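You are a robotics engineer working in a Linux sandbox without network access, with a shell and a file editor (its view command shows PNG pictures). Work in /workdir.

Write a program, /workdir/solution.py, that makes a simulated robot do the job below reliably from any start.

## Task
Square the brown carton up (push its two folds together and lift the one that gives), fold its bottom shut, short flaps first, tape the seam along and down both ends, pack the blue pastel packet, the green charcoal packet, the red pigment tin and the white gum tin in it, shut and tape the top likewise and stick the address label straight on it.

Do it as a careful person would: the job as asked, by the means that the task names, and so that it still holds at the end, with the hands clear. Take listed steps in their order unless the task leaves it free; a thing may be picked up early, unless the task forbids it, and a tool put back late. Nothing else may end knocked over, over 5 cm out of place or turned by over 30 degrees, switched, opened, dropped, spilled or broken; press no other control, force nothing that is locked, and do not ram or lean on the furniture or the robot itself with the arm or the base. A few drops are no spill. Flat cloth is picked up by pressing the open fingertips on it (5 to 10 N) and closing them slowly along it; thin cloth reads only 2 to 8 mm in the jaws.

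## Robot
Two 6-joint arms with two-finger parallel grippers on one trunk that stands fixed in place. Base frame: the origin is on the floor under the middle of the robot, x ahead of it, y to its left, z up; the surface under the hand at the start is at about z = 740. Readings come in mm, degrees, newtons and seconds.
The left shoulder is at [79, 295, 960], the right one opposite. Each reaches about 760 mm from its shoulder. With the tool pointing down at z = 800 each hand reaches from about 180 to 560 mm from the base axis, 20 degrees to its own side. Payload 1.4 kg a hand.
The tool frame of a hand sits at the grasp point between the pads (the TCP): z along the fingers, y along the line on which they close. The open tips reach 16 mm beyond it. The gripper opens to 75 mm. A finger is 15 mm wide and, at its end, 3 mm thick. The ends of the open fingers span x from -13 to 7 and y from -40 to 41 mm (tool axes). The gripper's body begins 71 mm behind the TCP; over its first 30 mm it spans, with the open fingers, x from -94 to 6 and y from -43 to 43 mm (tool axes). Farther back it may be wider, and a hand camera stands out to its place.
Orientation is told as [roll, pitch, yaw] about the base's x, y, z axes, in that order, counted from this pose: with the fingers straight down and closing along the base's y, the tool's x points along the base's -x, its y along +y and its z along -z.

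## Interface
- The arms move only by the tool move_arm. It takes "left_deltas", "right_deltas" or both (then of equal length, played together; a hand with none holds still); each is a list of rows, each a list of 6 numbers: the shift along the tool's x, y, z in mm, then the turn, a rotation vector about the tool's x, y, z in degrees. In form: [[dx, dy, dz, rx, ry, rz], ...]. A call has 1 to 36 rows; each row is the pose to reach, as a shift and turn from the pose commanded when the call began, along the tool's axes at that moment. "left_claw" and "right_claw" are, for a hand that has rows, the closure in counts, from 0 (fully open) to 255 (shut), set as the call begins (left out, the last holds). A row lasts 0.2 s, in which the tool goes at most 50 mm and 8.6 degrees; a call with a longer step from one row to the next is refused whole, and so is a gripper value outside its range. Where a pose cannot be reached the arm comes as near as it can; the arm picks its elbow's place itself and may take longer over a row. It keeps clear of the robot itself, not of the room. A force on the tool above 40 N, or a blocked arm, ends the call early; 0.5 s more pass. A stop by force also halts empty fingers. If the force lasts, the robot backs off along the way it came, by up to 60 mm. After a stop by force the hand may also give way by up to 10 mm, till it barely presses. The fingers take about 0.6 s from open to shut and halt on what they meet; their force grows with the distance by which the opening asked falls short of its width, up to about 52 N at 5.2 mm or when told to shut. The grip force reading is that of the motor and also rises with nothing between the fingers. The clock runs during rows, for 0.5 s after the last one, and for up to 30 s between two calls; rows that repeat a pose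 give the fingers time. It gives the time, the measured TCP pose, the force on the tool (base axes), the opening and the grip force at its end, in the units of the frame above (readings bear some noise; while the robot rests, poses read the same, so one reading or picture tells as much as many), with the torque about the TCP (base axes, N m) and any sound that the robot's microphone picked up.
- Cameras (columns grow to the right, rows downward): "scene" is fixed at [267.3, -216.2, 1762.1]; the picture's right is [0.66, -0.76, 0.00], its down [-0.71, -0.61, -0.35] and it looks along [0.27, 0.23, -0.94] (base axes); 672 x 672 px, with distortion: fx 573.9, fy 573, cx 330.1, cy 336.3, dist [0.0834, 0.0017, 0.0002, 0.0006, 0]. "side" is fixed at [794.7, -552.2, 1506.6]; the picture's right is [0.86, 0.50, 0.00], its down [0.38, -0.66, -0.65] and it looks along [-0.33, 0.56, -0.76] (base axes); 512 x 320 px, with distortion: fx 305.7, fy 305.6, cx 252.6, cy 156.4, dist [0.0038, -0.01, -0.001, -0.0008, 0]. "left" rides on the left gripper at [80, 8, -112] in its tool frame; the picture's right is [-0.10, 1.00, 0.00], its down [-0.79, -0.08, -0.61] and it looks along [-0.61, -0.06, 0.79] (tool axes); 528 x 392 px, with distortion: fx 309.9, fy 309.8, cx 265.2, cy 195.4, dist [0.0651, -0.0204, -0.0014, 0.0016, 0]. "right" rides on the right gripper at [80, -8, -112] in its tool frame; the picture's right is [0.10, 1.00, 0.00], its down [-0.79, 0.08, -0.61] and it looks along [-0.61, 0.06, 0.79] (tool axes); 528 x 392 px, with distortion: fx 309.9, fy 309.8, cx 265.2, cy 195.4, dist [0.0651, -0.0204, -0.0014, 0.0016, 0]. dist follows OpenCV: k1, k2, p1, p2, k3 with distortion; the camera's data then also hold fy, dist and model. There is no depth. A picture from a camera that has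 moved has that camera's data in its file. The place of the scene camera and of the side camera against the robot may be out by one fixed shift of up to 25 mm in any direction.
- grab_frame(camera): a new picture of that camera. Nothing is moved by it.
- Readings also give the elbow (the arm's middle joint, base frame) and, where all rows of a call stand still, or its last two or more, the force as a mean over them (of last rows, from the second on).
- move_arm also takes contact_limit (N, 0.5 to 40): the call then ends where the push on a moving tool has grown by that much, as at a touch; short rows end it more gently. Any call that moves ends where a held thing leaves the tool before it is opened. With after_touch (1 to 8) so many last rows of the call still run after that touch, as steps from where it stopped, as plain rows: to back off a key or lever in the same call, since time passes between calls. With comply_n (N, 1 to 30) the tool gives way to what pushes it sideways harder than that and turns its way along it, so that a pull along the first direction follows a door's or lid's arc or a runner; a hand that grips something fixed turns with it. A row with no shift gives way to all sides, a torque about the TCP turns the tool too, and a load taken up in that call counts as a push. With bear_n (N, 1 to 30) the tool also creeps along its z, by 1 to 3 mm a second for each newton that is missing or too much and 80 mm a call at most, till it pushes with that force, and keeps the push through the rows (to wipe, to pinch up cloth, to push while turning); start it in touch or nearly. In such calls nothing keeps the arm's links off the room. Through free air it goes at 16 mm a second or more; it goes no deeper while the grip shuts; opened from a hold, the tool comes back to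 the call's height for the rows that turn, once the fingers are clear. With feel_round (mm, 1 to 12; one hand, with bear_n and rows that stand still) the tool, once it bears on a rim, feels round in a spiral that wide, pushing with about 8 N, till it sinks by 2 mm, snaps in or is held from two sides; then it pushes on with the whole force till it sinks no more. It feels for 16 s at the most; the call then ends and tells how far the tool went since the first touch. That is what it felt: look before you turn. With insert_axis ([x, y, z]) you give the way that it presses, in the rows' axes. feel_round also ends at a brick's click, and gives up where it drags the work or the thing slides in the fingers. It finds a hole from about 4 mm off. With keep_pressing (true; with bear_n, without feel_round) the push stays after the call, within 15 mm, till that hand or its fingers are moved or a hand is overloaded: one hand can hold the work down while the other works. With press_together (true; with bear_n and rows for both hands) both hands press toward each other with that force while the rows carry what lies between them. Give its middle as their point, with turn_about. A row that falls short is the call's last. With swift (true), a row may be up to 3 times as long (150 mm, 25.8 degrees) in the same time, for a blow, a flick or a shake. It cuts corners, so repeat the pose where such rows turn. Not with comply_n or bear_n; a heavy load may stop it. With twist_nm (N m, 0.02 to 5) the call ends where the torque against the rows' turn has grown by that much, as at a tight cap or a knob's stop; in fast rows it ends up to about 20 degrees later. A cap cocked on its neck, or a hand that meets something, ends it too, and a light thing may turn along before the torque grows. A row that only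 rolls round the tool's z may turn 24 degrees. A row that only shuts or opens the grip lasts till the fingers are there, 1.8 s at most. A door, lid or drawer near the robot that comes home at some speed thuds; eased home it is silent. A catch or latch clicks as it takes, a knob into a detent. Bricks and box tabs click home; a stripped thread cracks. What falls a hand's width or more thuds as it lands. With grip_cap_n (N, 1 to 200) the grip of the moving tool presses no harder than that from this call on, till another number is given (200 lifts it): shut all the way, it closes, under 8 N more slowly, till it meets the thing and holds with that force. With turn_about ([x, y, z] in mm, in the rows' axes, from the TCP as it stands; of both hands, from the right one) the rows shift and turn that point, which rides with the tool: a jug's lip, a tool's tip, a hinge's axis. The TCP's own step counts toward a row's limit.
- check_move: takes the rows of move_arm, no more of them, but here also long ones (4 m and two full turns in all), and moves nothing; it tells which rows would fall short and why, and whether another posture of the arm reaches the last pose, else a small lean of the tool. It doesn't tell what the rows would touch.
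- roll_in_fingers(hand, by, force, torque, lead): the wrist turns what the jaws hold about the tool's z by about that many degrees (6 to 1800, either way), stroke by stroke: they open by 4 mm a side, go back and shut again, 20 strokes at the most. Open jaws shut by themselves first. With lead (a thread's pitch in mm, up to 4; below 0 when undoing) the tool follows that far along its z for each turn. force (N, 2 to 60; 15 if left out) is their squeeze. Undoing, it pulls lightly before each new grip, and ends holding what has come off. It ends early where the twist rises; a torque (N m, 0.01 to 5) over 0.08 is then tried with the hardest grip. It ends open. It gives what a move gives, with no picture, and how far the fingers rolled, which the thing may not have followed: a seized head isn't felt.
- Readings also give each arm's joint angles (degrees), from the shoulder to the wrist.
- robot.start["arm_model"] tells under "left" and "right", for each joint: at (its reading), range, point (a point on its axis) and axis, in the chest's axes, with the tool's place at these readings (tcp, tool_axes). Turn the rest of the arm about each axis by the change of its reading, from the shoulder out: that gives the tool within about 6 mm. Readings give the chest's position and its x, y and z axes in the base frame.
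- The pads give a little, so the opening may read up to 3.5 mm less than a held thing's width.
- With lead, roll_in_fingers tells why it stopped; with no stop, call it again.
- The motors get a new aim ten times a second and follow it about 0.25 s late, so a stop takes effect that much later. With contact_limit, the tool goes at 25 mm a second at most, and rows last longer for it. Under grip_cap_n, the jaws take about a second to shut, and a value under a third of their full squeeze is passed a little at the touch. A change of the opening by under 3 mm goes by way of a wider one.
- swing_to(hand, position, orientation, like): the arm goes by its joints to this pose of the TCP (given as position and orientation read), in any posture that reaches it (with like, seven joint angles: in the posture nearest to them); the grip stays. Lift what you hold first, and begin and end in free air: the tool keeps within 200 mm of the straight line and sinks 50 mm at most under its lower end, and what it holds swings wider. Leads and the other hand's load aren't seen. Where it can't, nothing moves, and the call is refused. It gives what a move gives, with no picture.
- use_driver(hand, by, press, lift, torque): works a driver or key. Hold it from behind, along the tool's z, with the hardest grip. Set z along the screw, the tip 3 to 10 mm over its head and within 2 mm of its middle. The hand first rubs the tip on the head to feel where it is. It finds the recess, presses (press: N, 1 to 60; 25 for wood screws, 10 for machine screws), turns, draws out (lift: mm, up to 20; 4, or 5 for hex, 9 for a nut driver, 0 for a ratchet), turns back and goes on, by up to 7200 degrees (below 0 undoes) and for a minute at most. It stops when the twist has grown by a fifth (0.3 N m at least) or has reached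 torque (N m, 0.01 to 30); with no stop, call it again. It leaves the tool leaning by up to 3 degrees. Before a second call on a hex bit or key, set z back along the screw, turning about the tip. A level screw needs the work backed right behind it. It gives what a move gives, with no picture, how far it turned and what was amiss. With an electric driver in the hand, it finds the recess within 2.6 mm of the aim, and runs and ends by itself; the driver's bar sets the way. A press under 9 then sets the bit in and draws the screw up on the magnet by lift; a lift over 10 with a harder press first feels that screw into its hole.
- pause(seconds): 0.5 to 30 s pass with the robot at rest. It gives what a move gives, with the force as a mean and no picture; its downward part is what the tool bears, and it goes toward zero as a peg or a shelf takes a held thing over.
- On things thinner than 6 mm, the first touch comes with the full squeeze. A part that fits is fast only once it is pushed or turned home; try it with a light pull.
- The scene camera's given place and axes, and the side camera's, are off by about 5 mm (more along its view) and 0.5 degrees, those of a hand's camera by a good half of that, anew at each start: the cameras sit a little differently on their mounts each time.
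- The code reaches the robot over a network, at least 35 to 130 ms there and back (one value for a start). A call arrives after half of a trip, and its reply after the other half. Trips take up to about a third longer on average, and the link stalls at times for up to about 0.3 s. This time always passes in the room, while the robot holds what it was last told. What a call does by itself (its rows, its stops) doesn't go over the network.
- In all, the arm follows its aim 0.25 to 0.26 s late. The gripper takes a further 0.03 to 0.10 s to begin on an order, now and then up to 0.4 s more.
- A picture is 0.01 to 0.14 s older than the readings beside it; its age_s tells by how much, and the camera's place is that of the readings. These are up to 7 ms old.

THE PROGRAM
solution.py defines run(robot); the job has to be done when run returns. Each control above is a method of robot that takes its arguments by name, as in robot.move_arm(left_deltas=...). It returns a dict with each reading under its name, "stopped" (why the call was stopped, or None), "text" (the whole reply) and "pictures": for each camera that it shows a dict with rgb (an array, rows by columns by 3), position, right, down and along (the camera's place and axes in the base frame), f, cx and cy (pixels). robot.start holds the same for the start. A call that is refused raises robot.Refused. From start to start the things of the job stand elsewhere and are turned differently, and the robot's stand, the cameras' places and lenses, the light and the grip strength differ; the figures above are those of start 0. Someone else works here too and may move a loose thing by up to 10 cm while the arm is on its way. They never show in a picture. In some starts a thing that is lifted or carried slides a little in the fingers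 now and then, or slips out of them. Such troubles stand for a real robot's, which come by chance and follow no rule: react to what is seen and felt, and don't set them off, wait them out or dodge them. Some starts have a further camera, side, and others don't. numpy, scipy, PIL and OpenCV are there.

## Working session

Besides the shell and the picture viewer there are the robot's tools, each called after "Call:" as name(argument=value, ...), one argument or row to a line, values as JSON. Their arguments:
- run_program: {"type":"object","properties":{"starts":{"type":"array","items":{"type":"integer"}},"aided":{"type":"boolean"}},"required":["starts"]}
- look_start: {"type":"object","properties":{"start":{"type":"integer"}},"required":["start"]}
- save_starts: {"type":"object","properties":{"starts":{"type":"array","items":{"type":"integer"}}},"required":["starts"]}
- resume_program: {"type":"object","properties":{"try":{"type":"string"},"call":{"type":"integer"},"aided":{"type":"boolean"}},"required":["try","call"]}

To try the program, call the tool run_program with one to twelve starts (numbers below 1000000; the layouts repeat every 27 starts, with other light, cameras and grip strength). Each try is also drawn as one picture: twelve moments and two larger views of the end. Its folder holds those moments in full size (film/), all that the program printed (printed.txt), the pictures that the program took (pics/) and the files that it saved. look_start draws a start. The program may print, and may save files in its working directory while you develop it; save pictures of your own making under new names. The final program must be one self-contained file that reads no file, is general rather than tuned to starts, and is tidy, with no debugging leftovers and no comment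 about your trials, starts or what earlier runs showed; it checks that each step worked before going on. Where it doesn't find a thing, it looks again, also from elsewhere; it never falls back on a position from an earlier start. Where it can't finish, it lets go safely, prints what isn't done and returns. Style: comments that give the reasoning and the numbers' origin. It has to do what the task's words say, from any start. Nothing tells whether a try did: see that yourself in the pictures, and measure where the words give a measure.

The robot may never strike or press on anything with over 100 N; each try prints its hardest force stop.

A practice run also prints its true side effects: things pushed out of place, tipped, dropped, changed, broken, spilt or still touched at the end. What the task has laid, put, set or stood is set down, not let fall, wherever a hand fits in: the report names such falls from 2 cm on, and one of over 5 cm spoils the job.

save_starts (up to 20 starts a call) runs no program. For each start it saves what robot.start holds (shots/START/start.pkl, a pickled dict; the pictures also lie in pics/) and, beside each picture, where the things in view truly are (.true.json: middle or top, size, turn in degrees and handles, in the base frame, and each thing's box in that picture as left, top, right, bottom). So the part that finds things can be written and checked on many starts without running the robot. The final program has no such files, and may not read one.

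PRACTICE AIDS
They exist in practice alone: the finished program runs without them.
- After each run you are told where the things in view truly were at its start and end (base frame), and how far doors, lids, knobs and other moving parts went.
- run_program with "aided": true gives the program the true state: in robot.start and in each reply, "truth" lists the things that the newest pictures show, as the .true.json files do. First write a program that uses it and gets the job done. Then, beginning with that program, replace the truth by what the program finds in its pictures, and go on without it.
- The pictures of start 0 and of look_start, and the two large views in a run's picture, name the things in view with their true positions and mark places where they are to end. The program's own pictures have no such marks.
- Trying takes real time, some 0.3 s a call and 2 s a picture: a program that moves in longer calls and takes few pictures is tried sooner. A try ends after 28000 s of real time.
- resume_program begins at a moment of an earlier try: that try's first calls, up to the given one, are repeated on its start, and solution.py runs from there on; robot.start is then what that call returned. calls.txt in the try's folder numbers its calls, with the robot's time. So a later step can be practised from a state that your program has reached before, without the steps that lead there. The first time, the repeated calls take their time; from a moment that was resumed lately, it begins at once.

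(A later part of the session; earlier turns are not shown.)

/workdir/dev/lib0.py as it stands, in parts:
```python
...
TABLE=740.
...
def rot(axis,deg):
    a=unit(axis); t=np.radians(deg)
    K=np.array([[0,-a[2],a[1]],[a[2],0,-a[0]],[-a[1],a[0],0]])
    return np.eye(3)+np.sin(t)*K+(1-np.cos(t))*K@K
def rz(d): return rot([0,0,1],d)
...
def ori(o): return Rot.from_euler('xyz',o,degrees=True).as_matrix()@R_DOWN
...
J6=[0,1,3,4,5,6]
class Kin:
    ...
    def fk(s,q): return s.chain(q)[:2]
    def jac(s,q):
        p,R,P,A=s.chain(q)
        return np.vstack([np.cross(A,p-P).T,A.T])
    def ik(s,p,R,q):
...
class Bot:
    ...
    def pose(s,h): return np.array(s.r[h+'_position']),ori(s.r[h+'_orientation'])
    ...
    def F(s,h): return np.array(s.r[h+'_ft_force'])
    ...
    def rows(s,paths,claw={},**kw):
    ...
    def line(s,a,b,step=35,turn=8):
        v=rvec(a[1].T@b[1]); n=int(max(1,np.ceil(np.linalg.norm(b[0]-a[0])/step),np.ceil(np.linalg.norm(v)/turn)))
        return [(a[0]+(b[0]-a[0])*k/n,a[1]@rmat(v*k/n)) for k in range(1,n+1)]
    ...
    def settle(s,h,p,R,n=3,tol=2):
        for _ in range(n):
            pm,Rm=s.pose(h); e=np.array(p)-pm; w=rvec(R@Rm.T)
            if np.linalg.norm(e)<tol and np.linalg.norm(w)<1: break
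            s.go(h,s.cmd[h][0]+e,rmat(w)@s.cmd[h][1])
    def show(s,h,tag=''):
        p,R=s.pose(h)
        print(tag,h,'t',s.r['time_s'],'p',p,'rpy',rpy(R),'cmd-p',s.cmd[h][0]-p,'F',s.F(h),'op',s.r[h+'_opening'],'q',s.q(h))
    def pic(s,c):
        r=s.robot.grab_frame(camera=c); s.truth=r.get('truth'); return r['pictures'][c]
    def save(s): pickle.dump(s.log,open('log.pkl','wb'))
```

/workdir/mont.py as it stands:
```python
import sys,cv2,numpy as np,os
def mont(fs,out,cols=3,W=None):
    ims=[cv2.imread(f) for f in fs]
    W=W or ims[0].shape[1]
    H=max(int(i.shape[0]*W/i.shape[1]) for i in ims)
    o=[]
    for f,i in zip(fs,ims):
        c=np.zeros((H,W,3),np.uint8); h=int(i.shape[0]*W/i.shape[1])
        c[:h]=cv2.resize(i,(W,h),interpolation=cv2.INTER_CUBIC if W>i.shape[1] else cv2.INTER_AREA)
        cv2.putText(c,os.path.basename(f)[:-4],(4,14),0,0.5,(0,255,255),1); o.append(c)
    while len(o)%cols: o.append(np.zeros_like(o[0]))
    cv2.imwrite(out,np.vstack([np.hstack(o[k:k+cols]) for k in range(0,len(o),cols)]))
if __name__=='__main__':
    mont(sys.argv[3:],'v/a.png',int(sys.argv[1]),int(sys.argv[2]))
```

View /workdir/v/a.png

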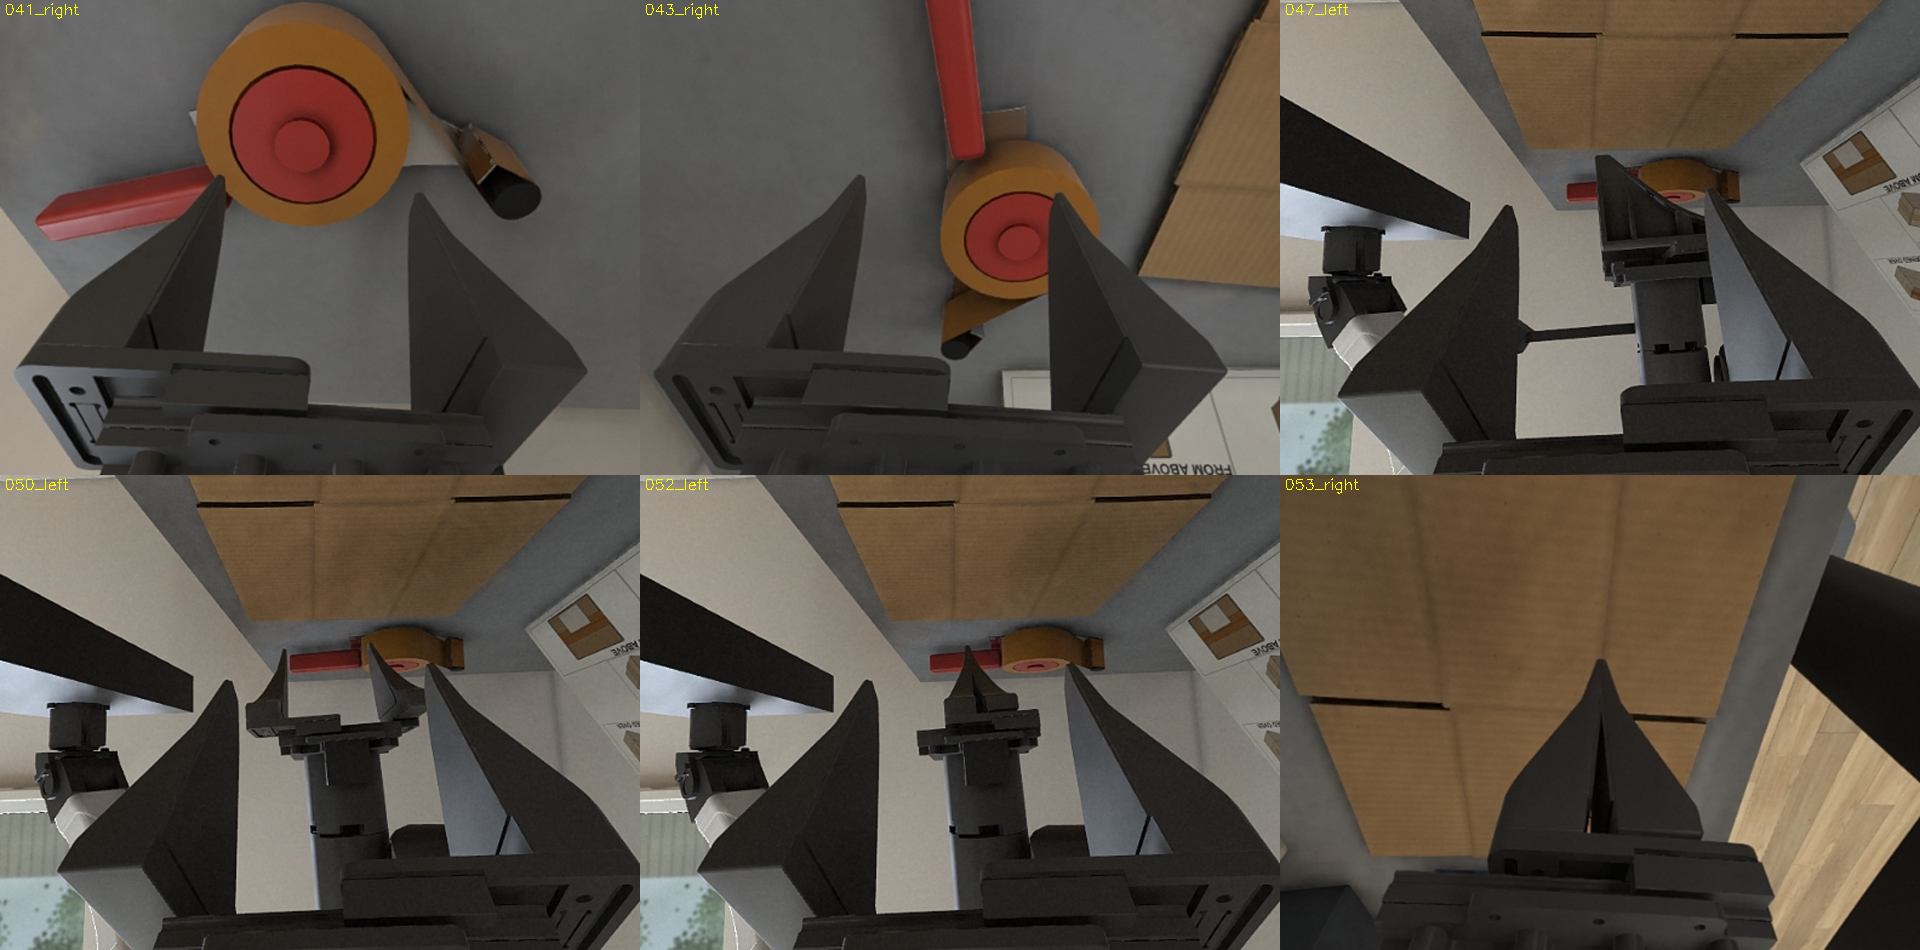

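```bash
cd /workdir; cat > dev/fit1.py <<'E'
import sys; sys.path.insert(0,'dev')
from lib0 import *
np.set_printoptions(precision=2)
st=pickle.load(open('shots/0/start.pkl','rb'))
log=pickle.load(open('runs/004_start0/log.pkl','rb'))
for h in('left','right'):
    k=Kin(st['arm_model'][h],np.array(st['chest position']))
    D=[];T=[];prev=None
    for L in log:
        r=L['r']; q=np.array(r[h+'_joint angles'])[J6]
        p,R=k.fk(q); e=p-r[h+'_position']
        qc,err=k.ik(*L['cmd'][h],q)
        J=k.jac(q); J[:3]/=1000
        tau=J.T@np.r_[r[h+'_ft_force'],r[h+'_moment']]
        if L['tag'] in('still','pause'):
            print(h,'fkerr',e,'d',qc-q,'tau',tau,'mv',np.sign(qc-prev) if prev is not None else '')
            D.append(np.radians(qc-q));T.append(tau); prev=qc
    D=np.array(D);T=np.array(T)
    print([np.polyfit(D[:,i],T[:,i],1) for i in range(6)])
E
python3 dev/fit1.py
```

```text
left fkerr [ 0.23 -0.01  0.45] d [-0.32  1.15  0.7  -0.75 -0.88  0.79] tau [ 0.34 -0.37 -0.21  0.07 -0.14 -0.02] mv 
left fkerr [ 0.04 -0.33  0.56] d [ 0.18  1.27 -1.12  0.86 -0.35 -1.02] tau [ 0.21  1.05  2.09  1.5   0.1  -0.05] mv [ 1.  1. -1.  1.  1. -1.]
left fkerr [ 0.25 -0.15  0.32] d [ 0.29 -1.66  0.62  0.84  0.97  0.88] tau [ 0.19 -0.28 -1.51 -1.39 -0.03  0.07] mv [ 1. -1.  1.  1.  1.  1.]
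left fkerr [0.37 0.04 0.08] d [-0.1  -1.14  0.31 -0.28 -0.8  -0.96] tau [-0.   -0.23 -1.33 -1.   -0.01 -0.01] mv [-1. -1.  1. -1. -1. -1.]
left fkerr [ 0.31 -0.1   0.03] d [ 0.31 -1.23  0.67  0.52 -0.73 -0.86] tau [-0.26 -0.3  -1.24 -0.84  0.2  -0.08] mv [ 1. -1.  1.  1. -1. -1.]
left fkerr [-0.14 -0.12 -0.42] d [ 0.36  1.15 -1.46 -0.35  1.    1.09] tau [-0.09  0.51  1.68  1.2   0.02 -0.17] mv [ 1.  1.  1. -1.  1.  1.]
left fkerr [ 0.54 -0.34  0.38] d [ 0.16  0.84 -0.96  0.33 -0.74 -0.44] tau [-0.22  0.56  1.26  0.67  0.1  -0.05] mv [-1. -1. -1.  1. -1. -1.]
left fkerr [ 0.   -0.58 -0.  ] d [ 0.02 -0.9  -0.41  0.62  0.93  0.63] tau [ 0.3   0.6  -0.02 -0.5  -0.26  0.02] mv [ 1. -1.  1.  1.  1.  1.]
left fkerr [ 0.32 -0.11  0.44] d [-0.61 -0.73  0.48  0.79 -0.89 -1.15] tau [ 0.25 -0.28 -1.3  -0.94 -0.03 -0.01] mv [-1. -1.  1. -1. -1. -1.]
left fkerr [ 0.2  -0.42 -0.03] d [-0.31  0.89 -1.21  0.85 -0.73 -0.87] tau [ 0.16  0.57  1.37  0.59 -0.    0.14] mv [-1.  1. -1.  1. -1. -1.]
left fkerr [-0.32 -0.29  0.11] d [ 0.13 -0.51 -1.22 -0.66  0.98  0.84] tau [-0.03  0.44  0.79  0.37  0.01 -0.06] mv [ 1. -1. -1. -1.  1.  1.]
left fkerr [-0.1   0.19 -0.34] d [-0.08  1.29 -1.34  0.67 -0.92  0.88] tau [ 0.25  0.68  2.04  1.53 -0.01 -0.08] mv [-1.  1. -1.  1. -1.  1.]
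left fkerr [0.02 0.14 0.21] d [-0.51 -1.94  1.28 -1.02  0.93  0.56] tau [ 0.48 -0.29 -1.38 -0.94 -0.21  0.01] mv [-1. -1.  1. -1.  1.  1.]
left fkerr [-0.06 -0.06  0.04] d [-0.07  1.69 -1.45  1.02 -1.03 -1.34] tau [0.21 0.71 2.25 1.84 0.03 0.01] mv [ 1.  1. -1.  1. -1. -1.]
[array([-26.89,   0.11]), array([15.1 ,  0.24]), array([-79.42,  -0.19]), array([20.08,  0.07]), array([-3.42, -0.03]), array([-1.13, -0.02])]
right fkerr [0.04 0.08 0.23] d [ 0.03  0.04  1.26 -1.37 -0.71  1.09] tau [-0.14 -0.59 -0.55 -0.05  0.01 -0.03] mv 
right fkerr [ 0.17 -0.02  0.14] d [ 0.63 -1.12  0.68 -0.76  1.06 -0.56] tau [ 0.11 -0.21 -1.16 -0.83 -0.07  0.02] mv [ 1. -1.  1. -1.  1. -1.]
right fkerr [-0.16  0.04 -0.04] d [-0.29  0.99 -1.14  0.77 -0.68  0.6 ] tau [ 0.14  0.52  1.5   0.96  0.06 -0.07] mv [-1.  1. -1.  1. -1.  1.]
right fkerr [ 0.17 -0.19  0.5 ] d [-0.57 -1.42  0.28  0.87 -0.86 -1.09] tau [ 0.17  0.1  -0.85 -0.86 -0.04 -0.  ] mv [-1. -1.  1.  1. -1. -1.]
right fkerr [-0.02  0.06  0.56] d [-0.19 -0.85  0.69 -0.85  0.6   0.98] tau [ 0.16 -0.23 -1.13 -0.77 -0.13 -0.  ] mv [-1. -1.  1. -1.  1.  1.]
right fkerr [0.02 0.27 0.09] d [ 0.16  0.84 -1.42  1.03  0.99 -0.69] tau [-0.19  0.46  1.4   0.78 -0.07  0.08] mv [ 1.  1. -1.  1.  1. -1.]
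right fkerr [ 0.25 -0.06  0.59] d [ 0.1   1.82 -2.05  1.3  -0.52 -0.75] tau [0.03 0.69 1.81 1.42 0.01 0.18] mv [-1.  1. -1.  1. -1. -1.]
right fkerr [-0.21  0.18 -0.2 ] d [ 0.06  1.55 -1.72  1.03 -0.82 -0.64] tau [-0.    1.1   2.16  1.82  0.1   0.17] mv [ 1.  1. -1.  1. -1. -1.]
right fkerr [ 0.36 -0.32  0.24] d [ 0.42 -1.23  0.59 -0.68  0.61  0.7 ] tau [-0.18 -0.25 -1.18 -0.94  0.05 -0.16] mv [ 1. -1.  1. -1.  1.  1.]
right fkerr [0.63 0.24 0.42] d [-0.22  2.48 -3.5   3.2   0.91  0.87] tau [-0.29  0.75  1.85  1.4  -0.04 -0.18] mv [-1.  1. -1.  1.  1.  1.]
right fkerr [0.23 0.02 0.31] d [-0.37 -1.79  0.95 -0.92 -0.65 -0.91] tau [ 0.18 -0.6  -1.99 -1.55  0.02  0.04] mv [-1. -1.  1. -1. -1. -1.]
right fkerr [0.14 0.44 0.32] d [-0.44  0.95 -0.47  0.46 -0.74  0.84] tau [-0.06  0.71  1.51  1.15  0.15 -0.15] mv [-1.  1. -1.  1. -1.  1.]
right fkerr [-0.01  0.12  0.14] d [-0.23 -0.71  1.02 -1.13 -0.79 -0.77] tau [-0.03 -0.27 -0.9  -0.49 -0.01  0.03] mv [-1. -1.  1. -1. -1. -1.]
right fkerr [ 0.39 -0.01  0.64] d [ 0.14  1.06 -0.68  0.63  0.67  0.95] tau [-0.47  0.33  1.29  0.87  0.21 -0.1 ] mv [ 1.  1. -1.  1.  1.  1.]
[array([-10.5 ,  -0.05]), array([19.06,  0.12]), array([-51.99,  -0.09]), array([36.51,  0.04]), array([-1.99,  0.01]), array([-5.4 , -0.01])]
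```

```bash
cd /workdir; cat > dev/camlib.py <<'E'
import json,cv2,numpy as np
def load(f):
    c=json.load(open(f[:-4]+'.json')); c['rgb']=cv2.imread(f)[:,:,::-1].copy(); return c
def proj(c,P):
    P=np.asarray(P,float); d=P-np.array(c['position'])
    z=d@np.array(c['along']); x=d@np.array(c['right'])/z; y=d@np.array(c['down'])/z
    k1,k2,p1,p2,k3=c['dist']; r=x*x+y*y; g=1+k1*r+k2*r*r+k3*r**3
    return np.stack([c['cx']+c['f']*(x*g+2*p1*x*y+p2*(r+2*x*x)),c['cy']+c['fy']*(y*g+p1*(r+2*y*y)+2*p2*x*y)],-1)
def rect(c,x0,x1,y0,y1,z,s):
    X,Y=np.meshgrid(np.arange(x0,x1,1/s),np.arange(y1,y0,-1/s))
    uv=proj(c,np.stack([X,Y,0*X+z],-1)).astype(np.float32)
    return cv2.remap(c['rgb'][:,:,::-1].copy(),uv[...,0],uv[...,1],cv2.INTER_CUBIC)
def grid(im,x0,x1,y0,y1,s,d=20):
    for x in range(int(np.ceil(x0/d))*d,int(x1),d):
        u=int((x-x0)*s); cv2.line(im,(u,0),(u,8),(0,255,255)); cv2.putText(im,str(x),(u-10,20),0,.35,(0,255,255))
        for y in range(int(np.ceil(y0/d))*d,int(y1),d): cv2.circle(im,(u,int((y1-y)*s)),1,(0,255,255),-1)
    for y in range(int(np.ceil(y0/d))*d,int(y1),d): cv2.putText(im,str(y),(2,int((y1-y)*s)+4),0,.35,(0,255,255))
    return im
E
python3 - <<'E'
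import sys; sys.path.insert(0,'dev')
from camlib import *
c=load('runs/004_start0/pics/041_right.png')
B=(280,660,-540,-340)
a=grid(rect(c,*B,793,3),*B,3)
c=load('runs/004_start0/pics/000_scene.png')
b=grid(rect(c,*B,793,3),*B,3)
im=np.vstack([a,b])
c=cv2.imread('runs/004_start0/pics/041_right.png')[60:200,330:470]
d=cv2.imread('runs/003_start0/pics/014_right.png')[120:260,388:528]
im=np.hstack([im,np.vstack([cv2.resize(x,(600,600),interpolation=cv2.INTER_CUBIC) for x in(c,d)])])
cv2.imwrite('v/a.png',np.clip(im*1.6,0,255).astype(np.uint8))
E
```

```text
(no output)
```

View /workdir/v/a.png

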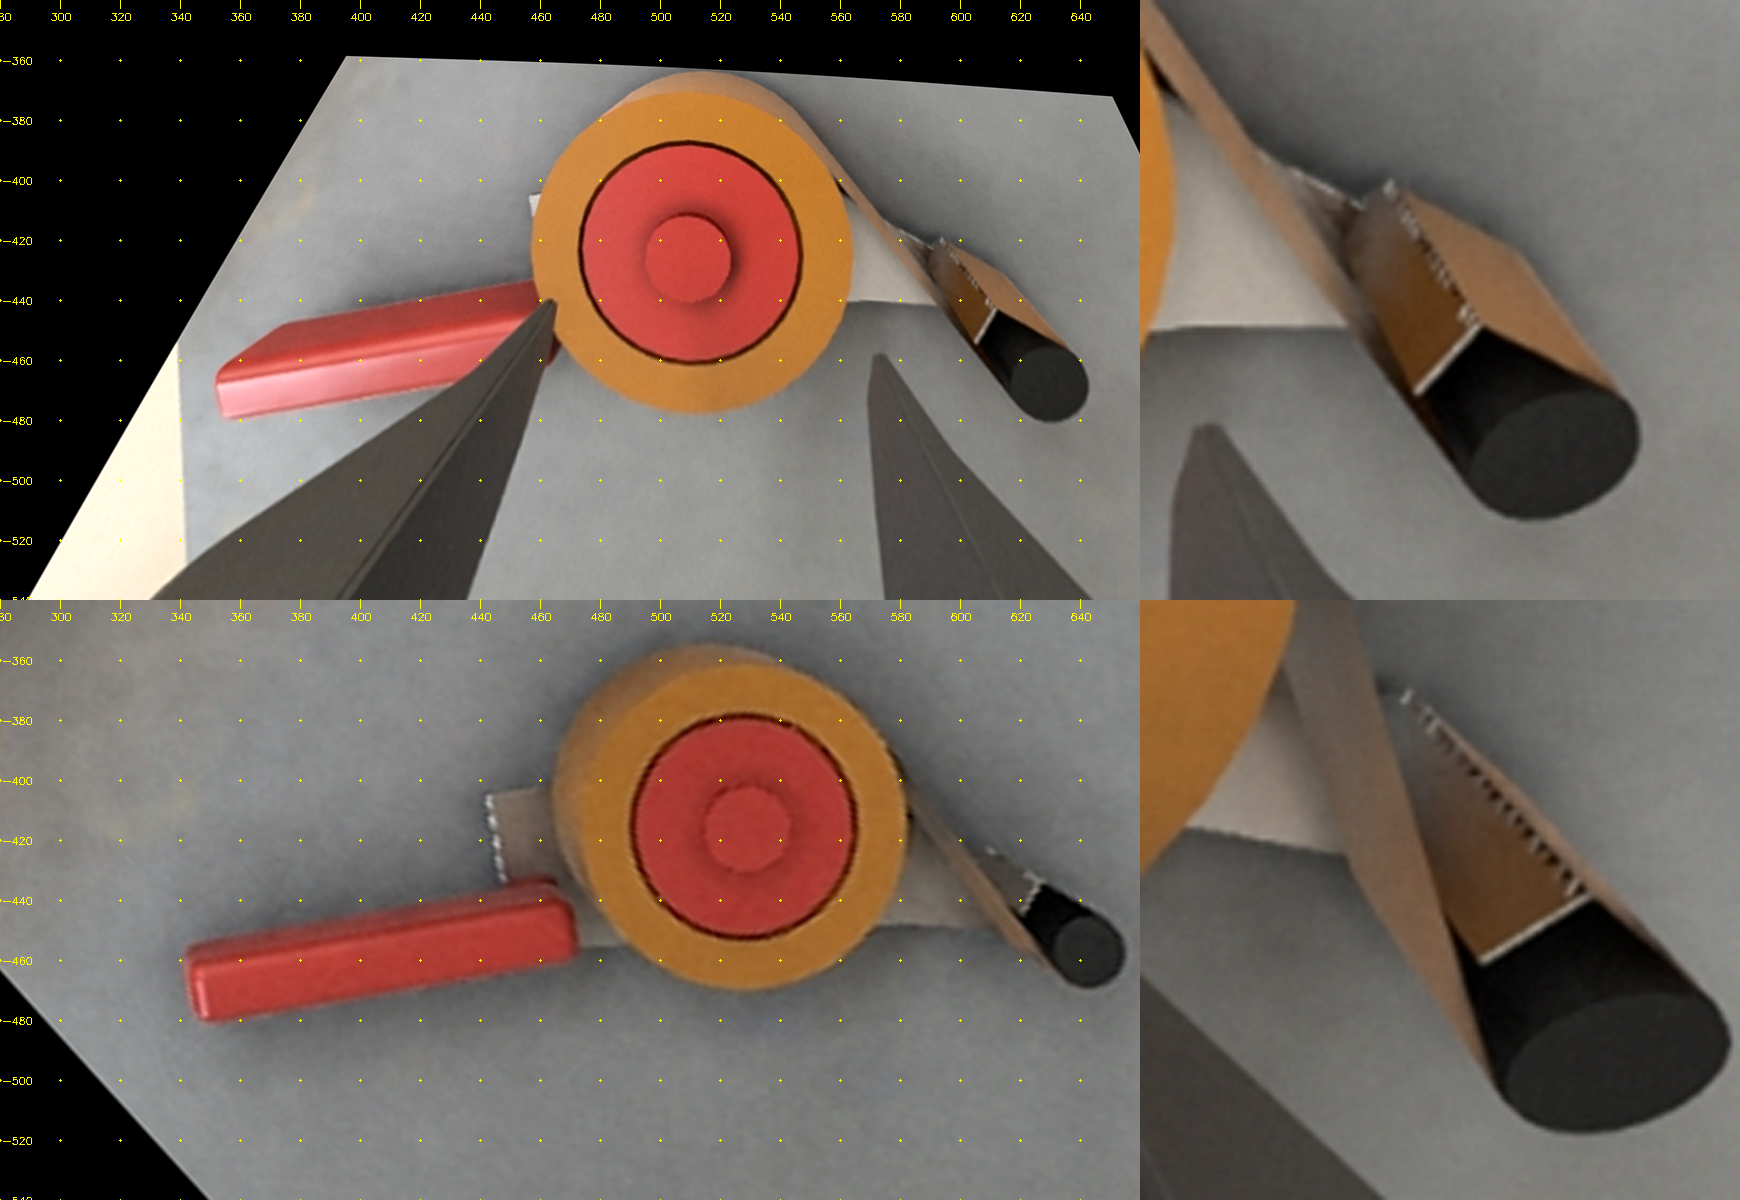

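```bash
cd /workdir
cat >> dev/lib0.py <<'E'
def things(r): return {t['name'].replace('brown carton ',''):t for t in r['truth']}
def state(r):
    T=things(r); s=''
    for k,t in T.items():
        if 'now' in t: s+=' %s=%g'%(''.join(w[0] for w in k.split()),t['now'])
    for k in('brown carton','red tape gun'):
        if k in T: s+=' | %s %s yaw %s tilt %s'%(k,T[k]['centre'],T[k]['yaw'],T[k]['tilt'])
    return s
Z=np.array([0,0,1.])
E
cat > dev/e2.py <<'E'
def run(robot):
    b=Bot(robot); T=things(robot.start); c=T['brown carton']
    C=np.array(c['centre']); C[2]=TABLE; u=rz(c['yaw'])@[1,0,0]; v=np.cross(Z,u); yaw=c['yaw']+90
    RL=rot(v,-15)@ori([0,0,yaw]); RR=rot(v,15)@ori([0,0,yaw])
    def tcp(tip,R): return tip-R@[-3,0,16]
    pl=C-140*u; pr=C+310*u
    b.rows({'left':b.line(b.cmd['left'],(tcp(pl+40*Z,RL),RL)),'right':b.line(b.cmd['right'],(tcp(pr+40*Z,RR),RR))},{'left':255,'right':255})
    b.settle('left',tcp(pl+30*Z,RL),RL); b.settle('right',tcp(pr+30*Z,RR),RR)
    b.show('left'); b.show('right'); b.pic('left'); b.pic('right')
    def mv(dl,dr,n=3):
        b.rows({h:b.line(b.cmd[h],(b.cmd[h][0]+d,b.cmd[h][1]),step=max(np.linalg.norm(dl),np.linalg.norm(dr))/n+.01) for h,d in(('left',dl),('right',dr))})
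        for h in('left','right'):
            p,R=b.pose(h); t=p+R@[-3,0,16]-C; e=b.cmd[h][0]-p; F=b.F(h)
            print(h[0],'tip',np.array([t@u,t@v,t[2]]),'err',np.array([e@u,e@v,e[2]]),'F',np.array([F@u,F@v,F[2]]),end='  ')
        print(state(b.r)[:60])
    for i in range(5): mv(-9*Z,-9*Z)
    mv(5*Z,5*Z)
    for i in range(5): mv(10*u,-10*u)
    b.pic('side'); b.pic('right')
    a0=0
    for a in range(8,121,8):
        d=170*((np.cos(np.radians(a))-np.cos(np.radians(a0)))*u+(np.sin(np.radians(a))-np.sin(np.radians(a0)))*Z); a0=a
        mv(0*u,d)
        if a%24==0: b.pic('side'); print(state(dict(truth=b.truth)))
    for i in range(6):
        mv(0*u,25*u+3*Z)
        b.pic('side'); print(state(dict(truth=b.truth)))
    b.r=robot.pause(seconds=10); b.pic('side'); print(state(dict(truth=b.truth)))
    b.save()
E
cat dev/lib0.py dev/e2.py > solution.py
```

```text
(no output)
```

Call:
run_program(
  starts=[0],
  aided=true,
)

```text
start 0: the program ran to its end; ended at 54 s after 53 calls; force stops 1, the hardest at 40 N; side effects: none; picture: runs/005_start0/film.png
truly, at the start (base frame, mm): brown carton middle [450.0, -11.0, 742.0], turned -94.0 degrees; blue pastel packet middle [522.0, 183.0, 752.0], turned 84.0 degrees; brown carton inside top [405.0, -9.0, 828.0], turned -94.0 degrees; green charcoal packet middle [449.0, 226.0, 751.0], turned -95.0 degrees; red pigment tin middle [548.0, 316.0, 761.0], turned -129.0 degrees; white gum tin middle [680.0, 86.0, 758.0], turned 86.0 degrees; address label middle [644.0, 208.0, 815.0], turned -85.0 degrees; brown carton front bottom flap middle [356.0, -5.0, 742.0], turned to 0.0 degrees (shut 90.0, open 0.0); brown carton back bottom flap middle [345.0, -175.0, 752.0], turned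 to 0.0 degrees (shut 90.0, open 0.0); brown carton left bottom flap middle [362.0, 29.0, 749.0], turned to 0.0 degrees (shut 90.0, open 0.0); brown carton back wall middle [439.0, -181.0, 752.0], turned to 178.0 degrees (shut 90.0, open 0.0); brown carton left wall middle [452.0, 24.0, 749.0], turned to 2.0 degrees (shut 90.0, open 0.0); brown carton front top flap middle [543.0, -17.0, 742.0], turned to 0.0 degrees (shut 90.0, open 0.0); brown carton left top flap middle [542.0, 18.0, 749.0], turned to 0.0 degrees (shut 90.0, open 0.0); brown carton back top flap middle [532.0, -187.0, 752.0], turned to 0.0 degrees (shut 90.0, open 0.0); label feeder middle [670.0, 210.0, 777.0], turned -85.0 degrees
truly, at the end (base frame, mm): brown carton middle [449.0, -7.0, 742.0], turned -94.0 degrees; blue pastel packet middle [520.0, 178.0, 752.0], turned 90.0 degrees; brown carton inside top [405.0, -4.0, 828.0], turned -94.0 degrees; green charcoal packet middle [449.0, 226.0, 751.0], turned -95.0 degrees; red pigment tin middle [548.0, 316.0, 761.0], turned -129.0 degrees; white gum tin middle [680.0, 86.0, 758.0], turned 86.0 degrees; address label middle [644.0, 208.0, 815.0], turned -85.0 degrees; brown carton left wall middle [452.0, 28.0, 749.0], turned to 2.0 degrees (shut 90.0, open 0.0); brown carton left top flap middle [541.0, 21.0, 748.0], turned to 0.3 degrees (shut 90.0, open 0.0); brown carton left bottom flap middle [362.0, 34.0, 748.0], turned to 0.3 degrees (shut 90.0, open 0.0); brown carton front top flap middle [543.0, -14.0, 742.0], turned to 0.0 degrees (shut 90.0, open 0.0); brown carton front bottom flap middle [356.0, -1.0, 742.0], turned to 0.0 degrees (shut 90.0, open 0.0); label feeder middle [670.0, 210.0, 777.0], turned -85.0 degrees; red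 tape gun middle [474.0, -436.0, 769.0], turned 10.0 degrees; brown carton back wall middle [436.0, -177.0, 752.0], turned to 178.0 degrees (shut 90.0, open 0.0); brown carton back top flap middle [530.0, -184.0, 751.0], turned to 0.4 degrees (shut 90.0, open 0.0)
truly, parts that move: brown carton front bottom flap turns from 90 (shut) to 0 (open) degrees: 0 at the start, 0 to 0 on the way, 0 at the end; brown carton back bottom flap turns from 90 (shut) to 0 (open) degrees: 0 at the start, 0 to 0 on the way, 0 at the end; brown carton left bottom flap turns from 90 (shut) to 0 (open) degrees: 0 at the start, 0 to 0.3 on the way, 0.3 at the end; brown carton back wall turns from 90 (shut) to 0 (open) degrees: 178 at the start, 177.9 to 178 on the way, 178 at the end; brown carton left wall turns from 90 (shut) to 0 (open) degrees: 2 at the start, 2 to 2.1 on the way, 2 at the end; brown carton front top flap turns from 90 (shut) to 0 (open) degrees: 0 at the start, 0 to 0 on the way, 0 at the end; brown carton left top flap turns from 90 (shut) to 0 (open) degrees: 0 at the start, 0 to 0.3 on the way, 0.3 at the end; brown carton back top flap turns from 90 (shut) to 0 (open) degrees: 0 at the start, 0 to 0.4 on the way, 0.4 at the end
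.1  0.4]  r tip [241.5   5.  175.1] err [-229.6    1.   -42.7] F [4.9 3.6 3.7]   lw=2.1 rw=2.1 ltf=0 rtf=-0 bw=177.9 lbf=0 rbf=-0 ftf=-0 btf
 lw=2.1 rw=2.1 ltf=0 rtf=-0 bw=177.9 lbf=0 rbf=-0 ftf=-0 btf=0 fbf=0 | brown carton [450.0, 5.0, 793.0] yaw -94.0 tilt 25
l tip [-124.2    9.3    2.7] err [ 38.7  -5.5 -19.5] F [-2.3 -0.1  1.9]  r tip [244.5   5.7 175. ] err [-207.7    0.3  -39.7] F [0.  7.1 1.7]   lw=2.1 rw=2.1 ltf=0 rtf=-0 bw=177.9 lbf=0 rbf=-0 ftf=-0 btf
 lw=2.1 rw=2.1 ltf=0 rtf=-0 bw=177.9 lbf=0 rbf=-0 ftf=-0 btf=0 fbf=0 | brown carton [450.0, 5.0, 793.0] yaw -94.0 tilt 25
l tip [-124.1    9.3    2.8] err [ 38.6  -5.5 -19.6] F [-0.4 -0.1 -0.1]  r tip [252.2   5.8 182.4] err [-191.1    0.1  -44.3] F [-0.7  3.6  0.5]   lw=2 ltf=0.3 lbf=0.3 ftf=0 fbf=0 rw=2 bw=178 rtf=-0.1 btf=0
 lw=2 ltf=0.3 lbf=0.3 ftf=0 fbf=0 rw=2 bw=178 btf=0.4 rbf=-0.1 | brown carton [449.0, -7.0, 742.0] yaw -94.0 tilt 0
l tip [-123.1    9.2    2.8] err [ 37.6  -5.4 -19.6] F [ 0.3 -0.4  0.4]  r tip [271.3   6.5 192.5] err [-185.2   -0.6  -51.4] F [ 0.4 -0.9 -4.4]   lw=2 ltf=0.3 lbf=0.3 ftf=0 fbf=0 rw=2 bw=178 rbf=-0.1 btf=0
 lw=2 ltf=0.3 lbf=0.3 ftf=0 fbf=0 rw=2 bw=178 rbf=-0.1 btf=0.4 | brown carton [449.0, -7.0, 742.0] yaw -94.0 tilt 0
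l tip [-123.     9.2    2.8] err [ 37.5  -5.4 -19.6] F [-0.4  0.5  0.2]  r tip [288.4  13.4 206.8] err [-177.4   -7.1  -62.7] F [-1.5  0.2 -2. ]   lw=2 ltf=0.3 lbf=0.3 ftf=0 fbf=0 rw=2 bw=178 btf=0.4 | brow
 lw=2 ltf=0.3 lbf=0.3 ftf=0 fbf=0 rw=2 bw=178 btf=0.4 | brown carton [449.0, -7.0, 742.0] yaw -94.0 tilt 0 | red tape gun [474.0, -436.0, 769.0] yaw 10.0 tilt 0
l tip [-122.9    9.1    2.8] err [ 37.4  -5.3 -19.6] F [-0.5 -0.1  0.8]  r tip [295.8  15.9 211. ] err [-159.9   -9.4  -63.9] F [-0.3 -0.2 -3.7]   lw=2 ltf=0.3 lbf=0.3 ftf=0 fbf=0 rw=2 bw=178 btf=0.4 | brow
 lw=2 ltf=0.3 lbf=0.3 ftf=0 fbf=0 rw=2 bw=178 btf=0.4 | brown carton [449.0, -7.0, 742.0] yaw -94.0 tilt 0 | red tape gun [474.0, -436.0, 769.0] yaw 10.0 tilt 0
l tip [-122.9    9.1    2.8] err [ 37.4  -5.3 -19.6] F [-0.1  0.6  0. ]  r tip [303.3  17.2 218.4] err [-142.4  -10.6  -68.2] F [-0.6  1.1 -2. ]   lw=2 ltf=0.3 lbf=0.3 ftf=0 fbf=0 rw=2 bw=178 btf=0.4 | brow
 lw=2 ltf=0.3 lbf=0.3 ftf=0 fbf=0 rw=2 bw=178 btf=0.4 | brown carton [449.0, -7.0, 742.0] yaw -94.0 tilt 0 | red tape gun [474.0, -436.0, 769.0] yaw 10.0 tilt 0
 lw=2 ltf=0.3 lbf=0.3 ftf=0 fbf=0 rw=2 bw=178 btf=0.4 | brown carton [449.0, -7.0, 742.0] yaw -94.0 tilt 0 | red tape gun [474.0, -436.0, 769.0] yaw 10.0 tilt 0
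```

```bash
cd /workdir; grep -v "^ lw" runs/005_start0/printed.txt | cut -c1-175 | head -30
```

```text
 left t 4.9 p [457.  132.3 786. ] rpy [-15.1  -0.1  -3.8] cmd-p [ 3.2 -5.3 -7.1] F [-4.4  1.6  0.4] op 0.0 q [16.  51.6 76.4 48.6 75.3 12.6]
 right t 4.9 p [ 425.5 -323.6  785.4] rpy [15.3  0.1 -4.1] cmd-p [ 5.9  1.8 -5.2] F [-3.5  0.8  1.3] op 0.0 q [-9.8 43.1 92.4 46.1 74.8 -6. ]
l tip [-138.6    3.1   24.5] err [  4.5   0.6 -10. ] F [-0.9 -4.5 -0.1]  r tip [309.8   6.5  23.8] err [-2.6 -0.1 -8. ] F [-0.1 -1.7  0.6]   rw=2 lw=2 rbf=-0 bw=178 ltf=0 lbf=
l tip [-138.3    4.7   15.5] err [  4.2  -0.9 -10. ] F [-0.1 -2.8  1.3]  r tip [310.    9.1  15.9] err [-2.8 -2.6 -9.1] F [0.2 0.3 1.6]   rw=2 lw=2 ltf=0 bw=178 rbf=-0 lbf=0 b
l tip [-137.6    6.1    7.6] err [  3.5  -2.2 -11.1] F [-1.2 -3.6  1.8]  r tip [310.4  10.5   7.4] err [-3.2 -4.  -9.6] F [ 1.  -0.5  1. ]   rw=2 lw=2 ltf=0 bw=178 rbf=-0 lbf=
l tip [-137.6    7.3    4.3] err [  3.4  -3.3 -16.8] F [-1.  -2.8  5.3]  r tip [310.2  11.6  -0.6] err [ -3.1  -5.  -10.6] F [ 1.  -0.3  4.3]   rw=2 lw=2 ltf=0 bw=178 rbf=-0 l
l tip [-137.2    7.5    3.8] err [  3.1  -3.6 -25.2] F [-2.6 -4.7  8. ]  r tip [310.2  11.6  -1.4] err [ -3.1  -5.  -18.7] F [ 0.9 -1.6  6.8]   rw=2 lw=2 ltf=0 bw=178 rbf=-0 l
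l tip [-137.     7.6    4. ] err [  2.9  -3.7 -20.4] F [-1.5 -3.7  6.8]  r tip [310.1  11.6  -1. ] err [ -3.   -5.  -14.1] F [ 1.4 -0.2  5.8]   rw=2 lw=2 ltf=0 bw=178 rbf=-0 l
l tip [-132.7    7.7    3.4] err [  8.7  -3.8 -19.8] F [-1.6 -5.5  2.8]  r tip [308.9  11.9  -0.9] err [-11.7  -5.4 -14.2] F [4.  1.9 8.9]   lw=2 rw=2 ltf=0 bw=178 rbf=-0 lbf=
l tip [-126.5    7.8    2.1] err [ 12.5  -3.9 -18.5] F [-4.6 -6.   7.2]  r tip [307.7  11.7  -1.2] err [-20.1  -5.1 -14.1] F [5.6 1.8 9.4]   lw=2 rw=2 ltf=0 lbf=0 bw=178 rbf=-
l tip [-125.4    7.5    2.1] err [ 20.9  -3.6 -18.6] F [-6.5 -5.4  7.2]  r tip [306.8  11.8  -1.3] err [-28.8  -5.2 -14.1] F [ 8.7  3.5 10. ]   lw=2 rw=2 ltf=0 lbf=0 bw=178 rb
l tip [-124.3    7.3    1.6] err [ 29.4  -3.5 -18.3] F [-7.9 -4.8  7.1]  r tip [305.5  11.7  -1.5] err [-37.   -5.2 -14. ] F [10.4  3.2 10.2]   lw=2 rw=2 ltf=0 lbf=0 bw=178 rb
l tip [-116.4    8.3    1.8] err [ 31.4  -4.5 -18.5] F [-8.8 -5.4  9.6]  r tip [304.6  11.8  -1.8] err [-45.6  -5.3 -13.8] F [11.   2.6 11. ]   lw=2 rw=2 ltf=0 lbf=0 bw=178 rb
l tip [-115.8    8.1    1.7] err [ 30.8  -4.3 -18.4] F [-9.8 -5.3  7.8]  r tip [288.3  11.8   0.5] err [-31.4  -5.3   7.6] F [7.7 3.2 1.7]   lw=2 rw=2 ltf=0 bw=178 rbf=-0 lbf=
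l tip [-115.8    8.1    1.7] err [ 30.8  -4.3 -18.4] F [-8.4 -4.8  8.7]  r tip [287.1   8.3  13.5] err [-35.2  -1.9  17.8] F [ 8.1  2.2 -2.3]   lw=2 rw=2 ltf=0 bw=178 rbf=-0 l
l tip [-115.8    8.1    1.7] err [ 30.8  -4.3 -18.4] F [-9.  -5.5  8.9]  r tip [285.1   1.4  32.2] err [-41.    4.6  21.3] F [ 8.9  0.  -2.4]   lw=2 rw=2 ltf=0 bw=178 lbf=0 rb
l tip [-115.9    8.1    1.7] err [ 30.9  -4.3 -18.4] F [-8.7 -6.1  8.5]  r tip [282.    1.3  54.5] err [-48.6   4.7  19.9] F [11.3  0.2 -2.2]   lw=2 rw=2 ltf=0 bw=178 lbf=0 rb
l tip [-115.9    8.1    1.6] err [ 30.9  -4.3 -18.3] F [-6.6 -5.2  8.2]  r tip [277.6   2.9  74.4] err [-57.6   3.1  19.1] F [13.7  0.5 -0.5]   lw=2 rw=2 ltf=0 bw=178 lbf=0 rb
l tip [-116.     8.1    1.6] err [ 30.9  -4.3 -18.3] F [-8.5 -4.8  8.8]  r tip [272.8   2.3  92.4] err [-68.8   3.6  18.1] F [15.8 -0.6  0. ]   lw=2 rw=2 ltf=0 bw=178 lbf=0 rb
l tip [-116.1    8.2    1.6] err [ 31.   -4.4 -18.3] F [-7.5 -4.1  8.3]  r tip [266.9   2.5 108.9] err [-80.9   3.4  16.2] F [18.5 -0.5  2.3]   lw=2 rw=2 ltf=0 rtf=-0 bw=178 l
l tip [-116.1    8.2    1.6] err [ 31.   -4.4 -18.3] F [-7.7 -4.3  8.4]  r tip [260.7   3.2 125.2] err [-94.5   2.6  11.8] F [19.5  0.2  3.5]   lw=2 rw=2 ltf=0 rtf=-0 bw=178 l
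l tip [-116.2    8.2    1.5] err [ 31.1  -4.4 -18.2] F [-7.3 -3.9  8.1]  r tip [254.    1.1 139.1] err [-109.     4.8    6.7] F [23.7 -0.3  5.7]   lw=2 rw=2 ltf=0 rtf=-0 bw=17
l tip [-116.3    8.2    1.5] err [ 31.2  -4.4 -18.2] F [-7.8 -4.2  8.3]  r tip [245.5   0.1 155.8] err [-122.7    5.8   -4.1] F [26.  -1.7  7.9]   lw=2 rw=2 ltf=0 rtf=-0 bw=17
l tip [-116.4    8.3    1.5] err [ 31.3  -4.5 -18.2] F [-9.1 -4.8  8.3]  r tip [236.1   0.7 173.5] err [-136.4    5.5  -19.2] F [28.4 -5.2  9.7]   lw=2 rw=2 ltf=0 rtf=-0 bw=17
l tip [-116.6    8.6    1.6] err [ 31.4  -4.8 -18.3] F [-8.3 -4.1  8. ]  r tip [231.2   1.9 179.3] err [-154.3    4.2  -25.7] F [31.6 -5.3 11.8]   lw=2 rw=2 ltf=0 rtf=-0 bw=17
l tip [-116.9    8.6    1.5] err [ 31.7  -4.8 -18.2] F [-8.9 -3.6  8.4]  r tip [226.7   3.6 184.1] err [-172.4    2.6  -34.4] F [34.9 -4.  15. ]   lw=2 rw=2 ltf=0 rtf=-0 bw=17
STOPPED stopped in row 3 (right hand): the force on the tool passed its limit at 40 N (the readings are from after the stop); the commanded pose is now the measured one
l tip [-124.     9.3    2.7] err [ 38.5  -5.5 -19.5] F [-2.5  1.   4.9]  r tip [236.6  11.5 185.8] err [-203.9   -5.1  -43.1] F [0.7 3.9 1.7]   lw=2.1 rw=2.1 ltf=0 rtf=-0 bw=1
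l tip [-124.2    9.3    2.7] err [ 38.7  -5.5 -19.5] F [-0.6  0.1  0.4]  r tip [241.5   5.  175.1] err [-229.6    1.   -42.7] F [4.9 3.6 3.7]   lw=2.1 rw=2.1 ltf=0 rtf=-0 bw=1
l tip [-124.2    9.3    2.7] err [ 38.7  -5.5 -19.5] F [-2.3 -0.1  1.9]  r tip [244.5   5.7 175. ] err [-207.7    0.3  -39.7] F [0.  7.1 1.7]   lw=2.1 rw=2.1 ltf=0 rtf=-0 bw=1
```

View /workdir/runs/005_start0/film.png

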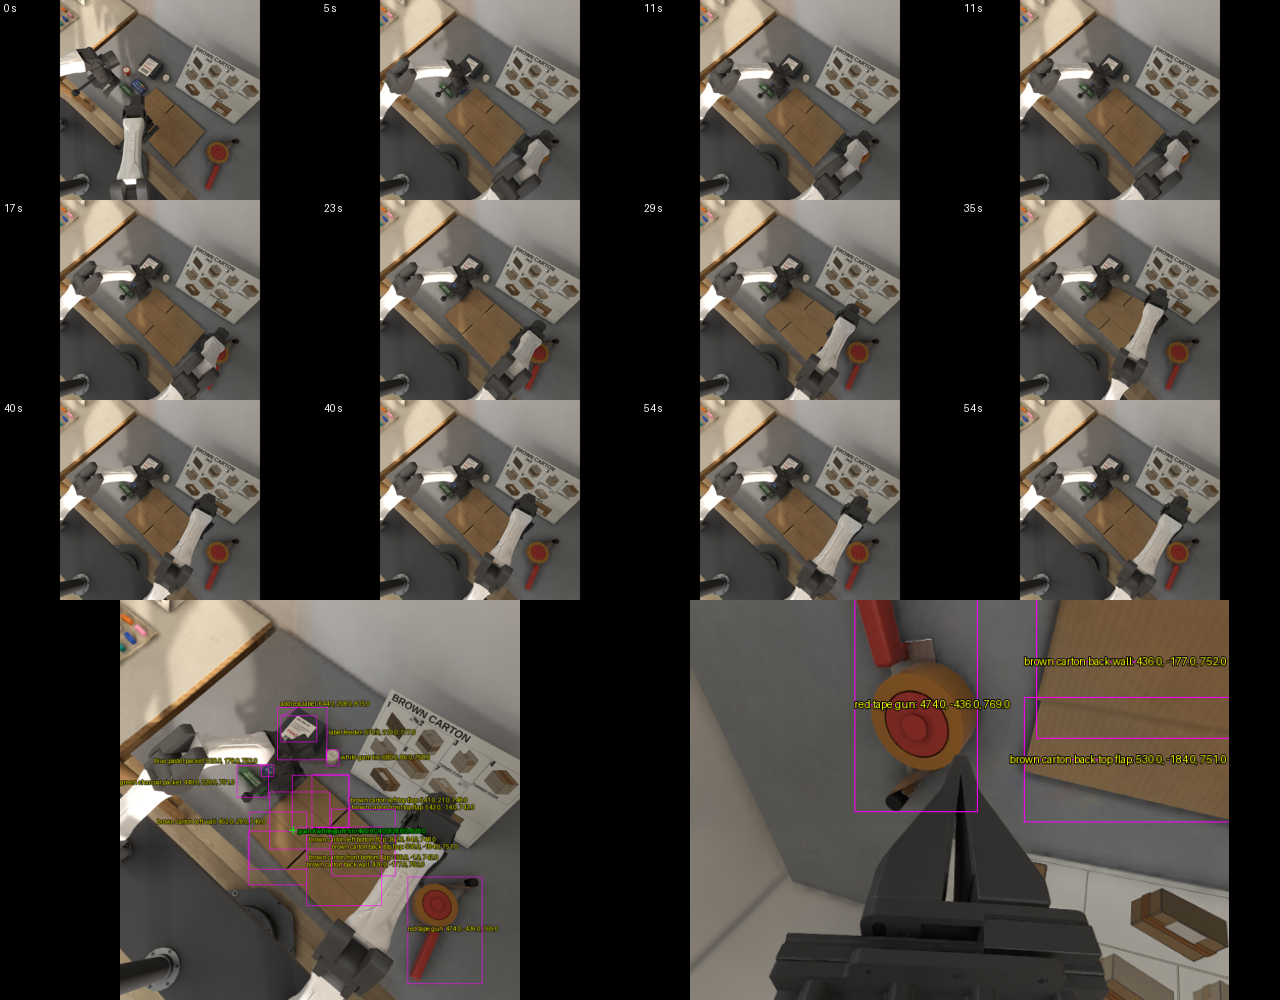

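```bash
cd /workdir; cat > dev/fit1.py <<'E'
import sys; sys.path.insert(0,'dev')
from lib0 import *
np.set_printoptions(precision=2)
st=pickle.load(open('shots/0/start.pkl','rb'))
log=pickle.load(open('runs/005_start0/log.pkl','rb'))
for h in('right','left'):
    k=Kin(st['arm_model'][h],np.array(st['chest position']))
    D=[];T=[];prev=None
    for L in log:
        r=L['r']; q=np.array(r[h+'_joint angles'])[J6]
        if r['stopped']: break
        p,R=k.fk(q); e=p-r[h+'_position']
        qc,err=k.ik(*L['cmd'][h],q)
        J=k.jac(q); J[:3]/=1000
        tau=J.T@np.r_[r[h+'_ft_force'],r[h+'_moment']]
        if h=='right' and len(D)%2==0: print(h,'d',qc-q,'tau',tau,r[h+'_orientation'],r[h+'_moment'])
        D.append(np.radians(qc-q));T.append(tau); prev=qc
    D=np.array(D);T=np.array(T)
    print([np.polyfit(D[:,i],T[:,i],1) for i in range(6)])
E
python3 dev/fit1.py; python3 mont.py 3 600 $(ls runs/005_start0/pics/*.png | grep -v /000_ | head -6)
```

```text
right d [ 0.1   1.   -0.82 -0.02 -1.32 -1.21] tau [0.01 0.74 1.74 1.17 0.05 0.05] [13.7, 0.3, -5.2] [0.01, 0.03, -0.04]
right d [ 0.1   1.18 -0.75 -1.18 -1.11 -0.84] tau [-0.02  0.56  1.27  0.88  0.09  0.07] [14.7, 1.0, -4.4] [-0.04, 0.08, -0.05]
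right d [ 0.11  1.34 -0.06 -0.89 -0.89 -0.86] tau [0.02 0.16 0.6  0.5  0.02 0.04] [15.1, -1.1, -4.0] [-0.02, 0.07, -0.01]
right d [ 0.11  1.34  0.42 -0.76 -0.89 -0.86] tau [-0.45 -0.2   0.07  0.21  0.2   0.04] [15.1, -1.7, -4.0] [-0.05, 0.08, -0.06]
right d [ 0.11  2.59  0.71 -2.21 -0.89 -0.86] tau [-0.37 -2.07 -0.47  0.69 -0.05  0.08] [15.1, -1.8, -4.0] [-0.04, 0.04, -0.03]
right d [ 1.28  1.75  1.14 -2.1  -0.91  0.37] tau [-1.51 -3.62 -2.3  -0.15  0.26 -0.07] [15.1, -1.8, -4.0] [0.0, 0.01, 0.0]
right d [ 2.44  1.7   1.65 -3.05 -4.01  1.65] tau [-3.25 -4.37 -3.18 -0.53  1.09 -0.31] [12.0, -1.5, -3.9] [-0.03, 0.04, 0.04]
right d [ 3.41  1.82  1.82 -3.74 -7.58  2.63] tau [-4.16 -4.54 -2.97 -0.28  1.63 -0.44] [8.5, -1.3, -3.9] [-0.08, 0.01, 0.03]
right d [ 2.42 -2.03  0.12  1.35 -6.16  2.68] tau [-2.97  0.29 -0.55 -0.72  1.37 -0.48] [9.9, -1.1, -2.9] [0.01, -0.1, 0.1]
right d [ 3.28 -1.51 -1.3   0.49 -8.48  3.54] tau [-4.09  0.72  0.37 -0.13  1.9  -0.58] [7.5, 0.2, -3.0] [0.01, -0.06, 0.07]
right d [  4.53  -1.14  -1.12  -1.23 -12.08   4.85] tau [-5.74  0.1   0.48  0.33  2.58 -0.76] [3.7, 0.5, -3.1] [0.02, -0.1, 0.06]
right d [  5.94  -0.38  -0.67  -4.6  -16.61   6.25] tau [-7.17 -1.16 -0.06  0.67  3.28 -0.92] [-1.3, 0.8, -3.3] [-0.06, -0.13, 0.06]
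right d [  7.23   1.91  -1.05  -9.34 -21.47   7.22] tau [-9.39 -2.52  0.27  2.08  4.25 -1.17] [-6.9, 0.8, -3.7] [-0.01, -0.08, 0.0]
right d [  8.71   4.2   -0.56 -14.76 -25.88   8.73] tau [-11.22  -3.87   0.99   4.     5.08  -1.41] [-12.2, -0.1, -3.5] [-0.08, -0.03, -0.05]
[array([-73.2,  -0. ]), array([-42.89,  -0.76]), array([-69.7 ,  -0.35]), array([-14.1,  -0.1]), array([-11.55,  -0.01]), array([-8.71, -0.06])]
[array([-78.1,   0.5]), array([-102.13,    3.55]), array([-57.36,   0.22]), array([-16.02,   0.88]), array([-11.66,  -0.19]), array([-7.1 , -0.05])]
```

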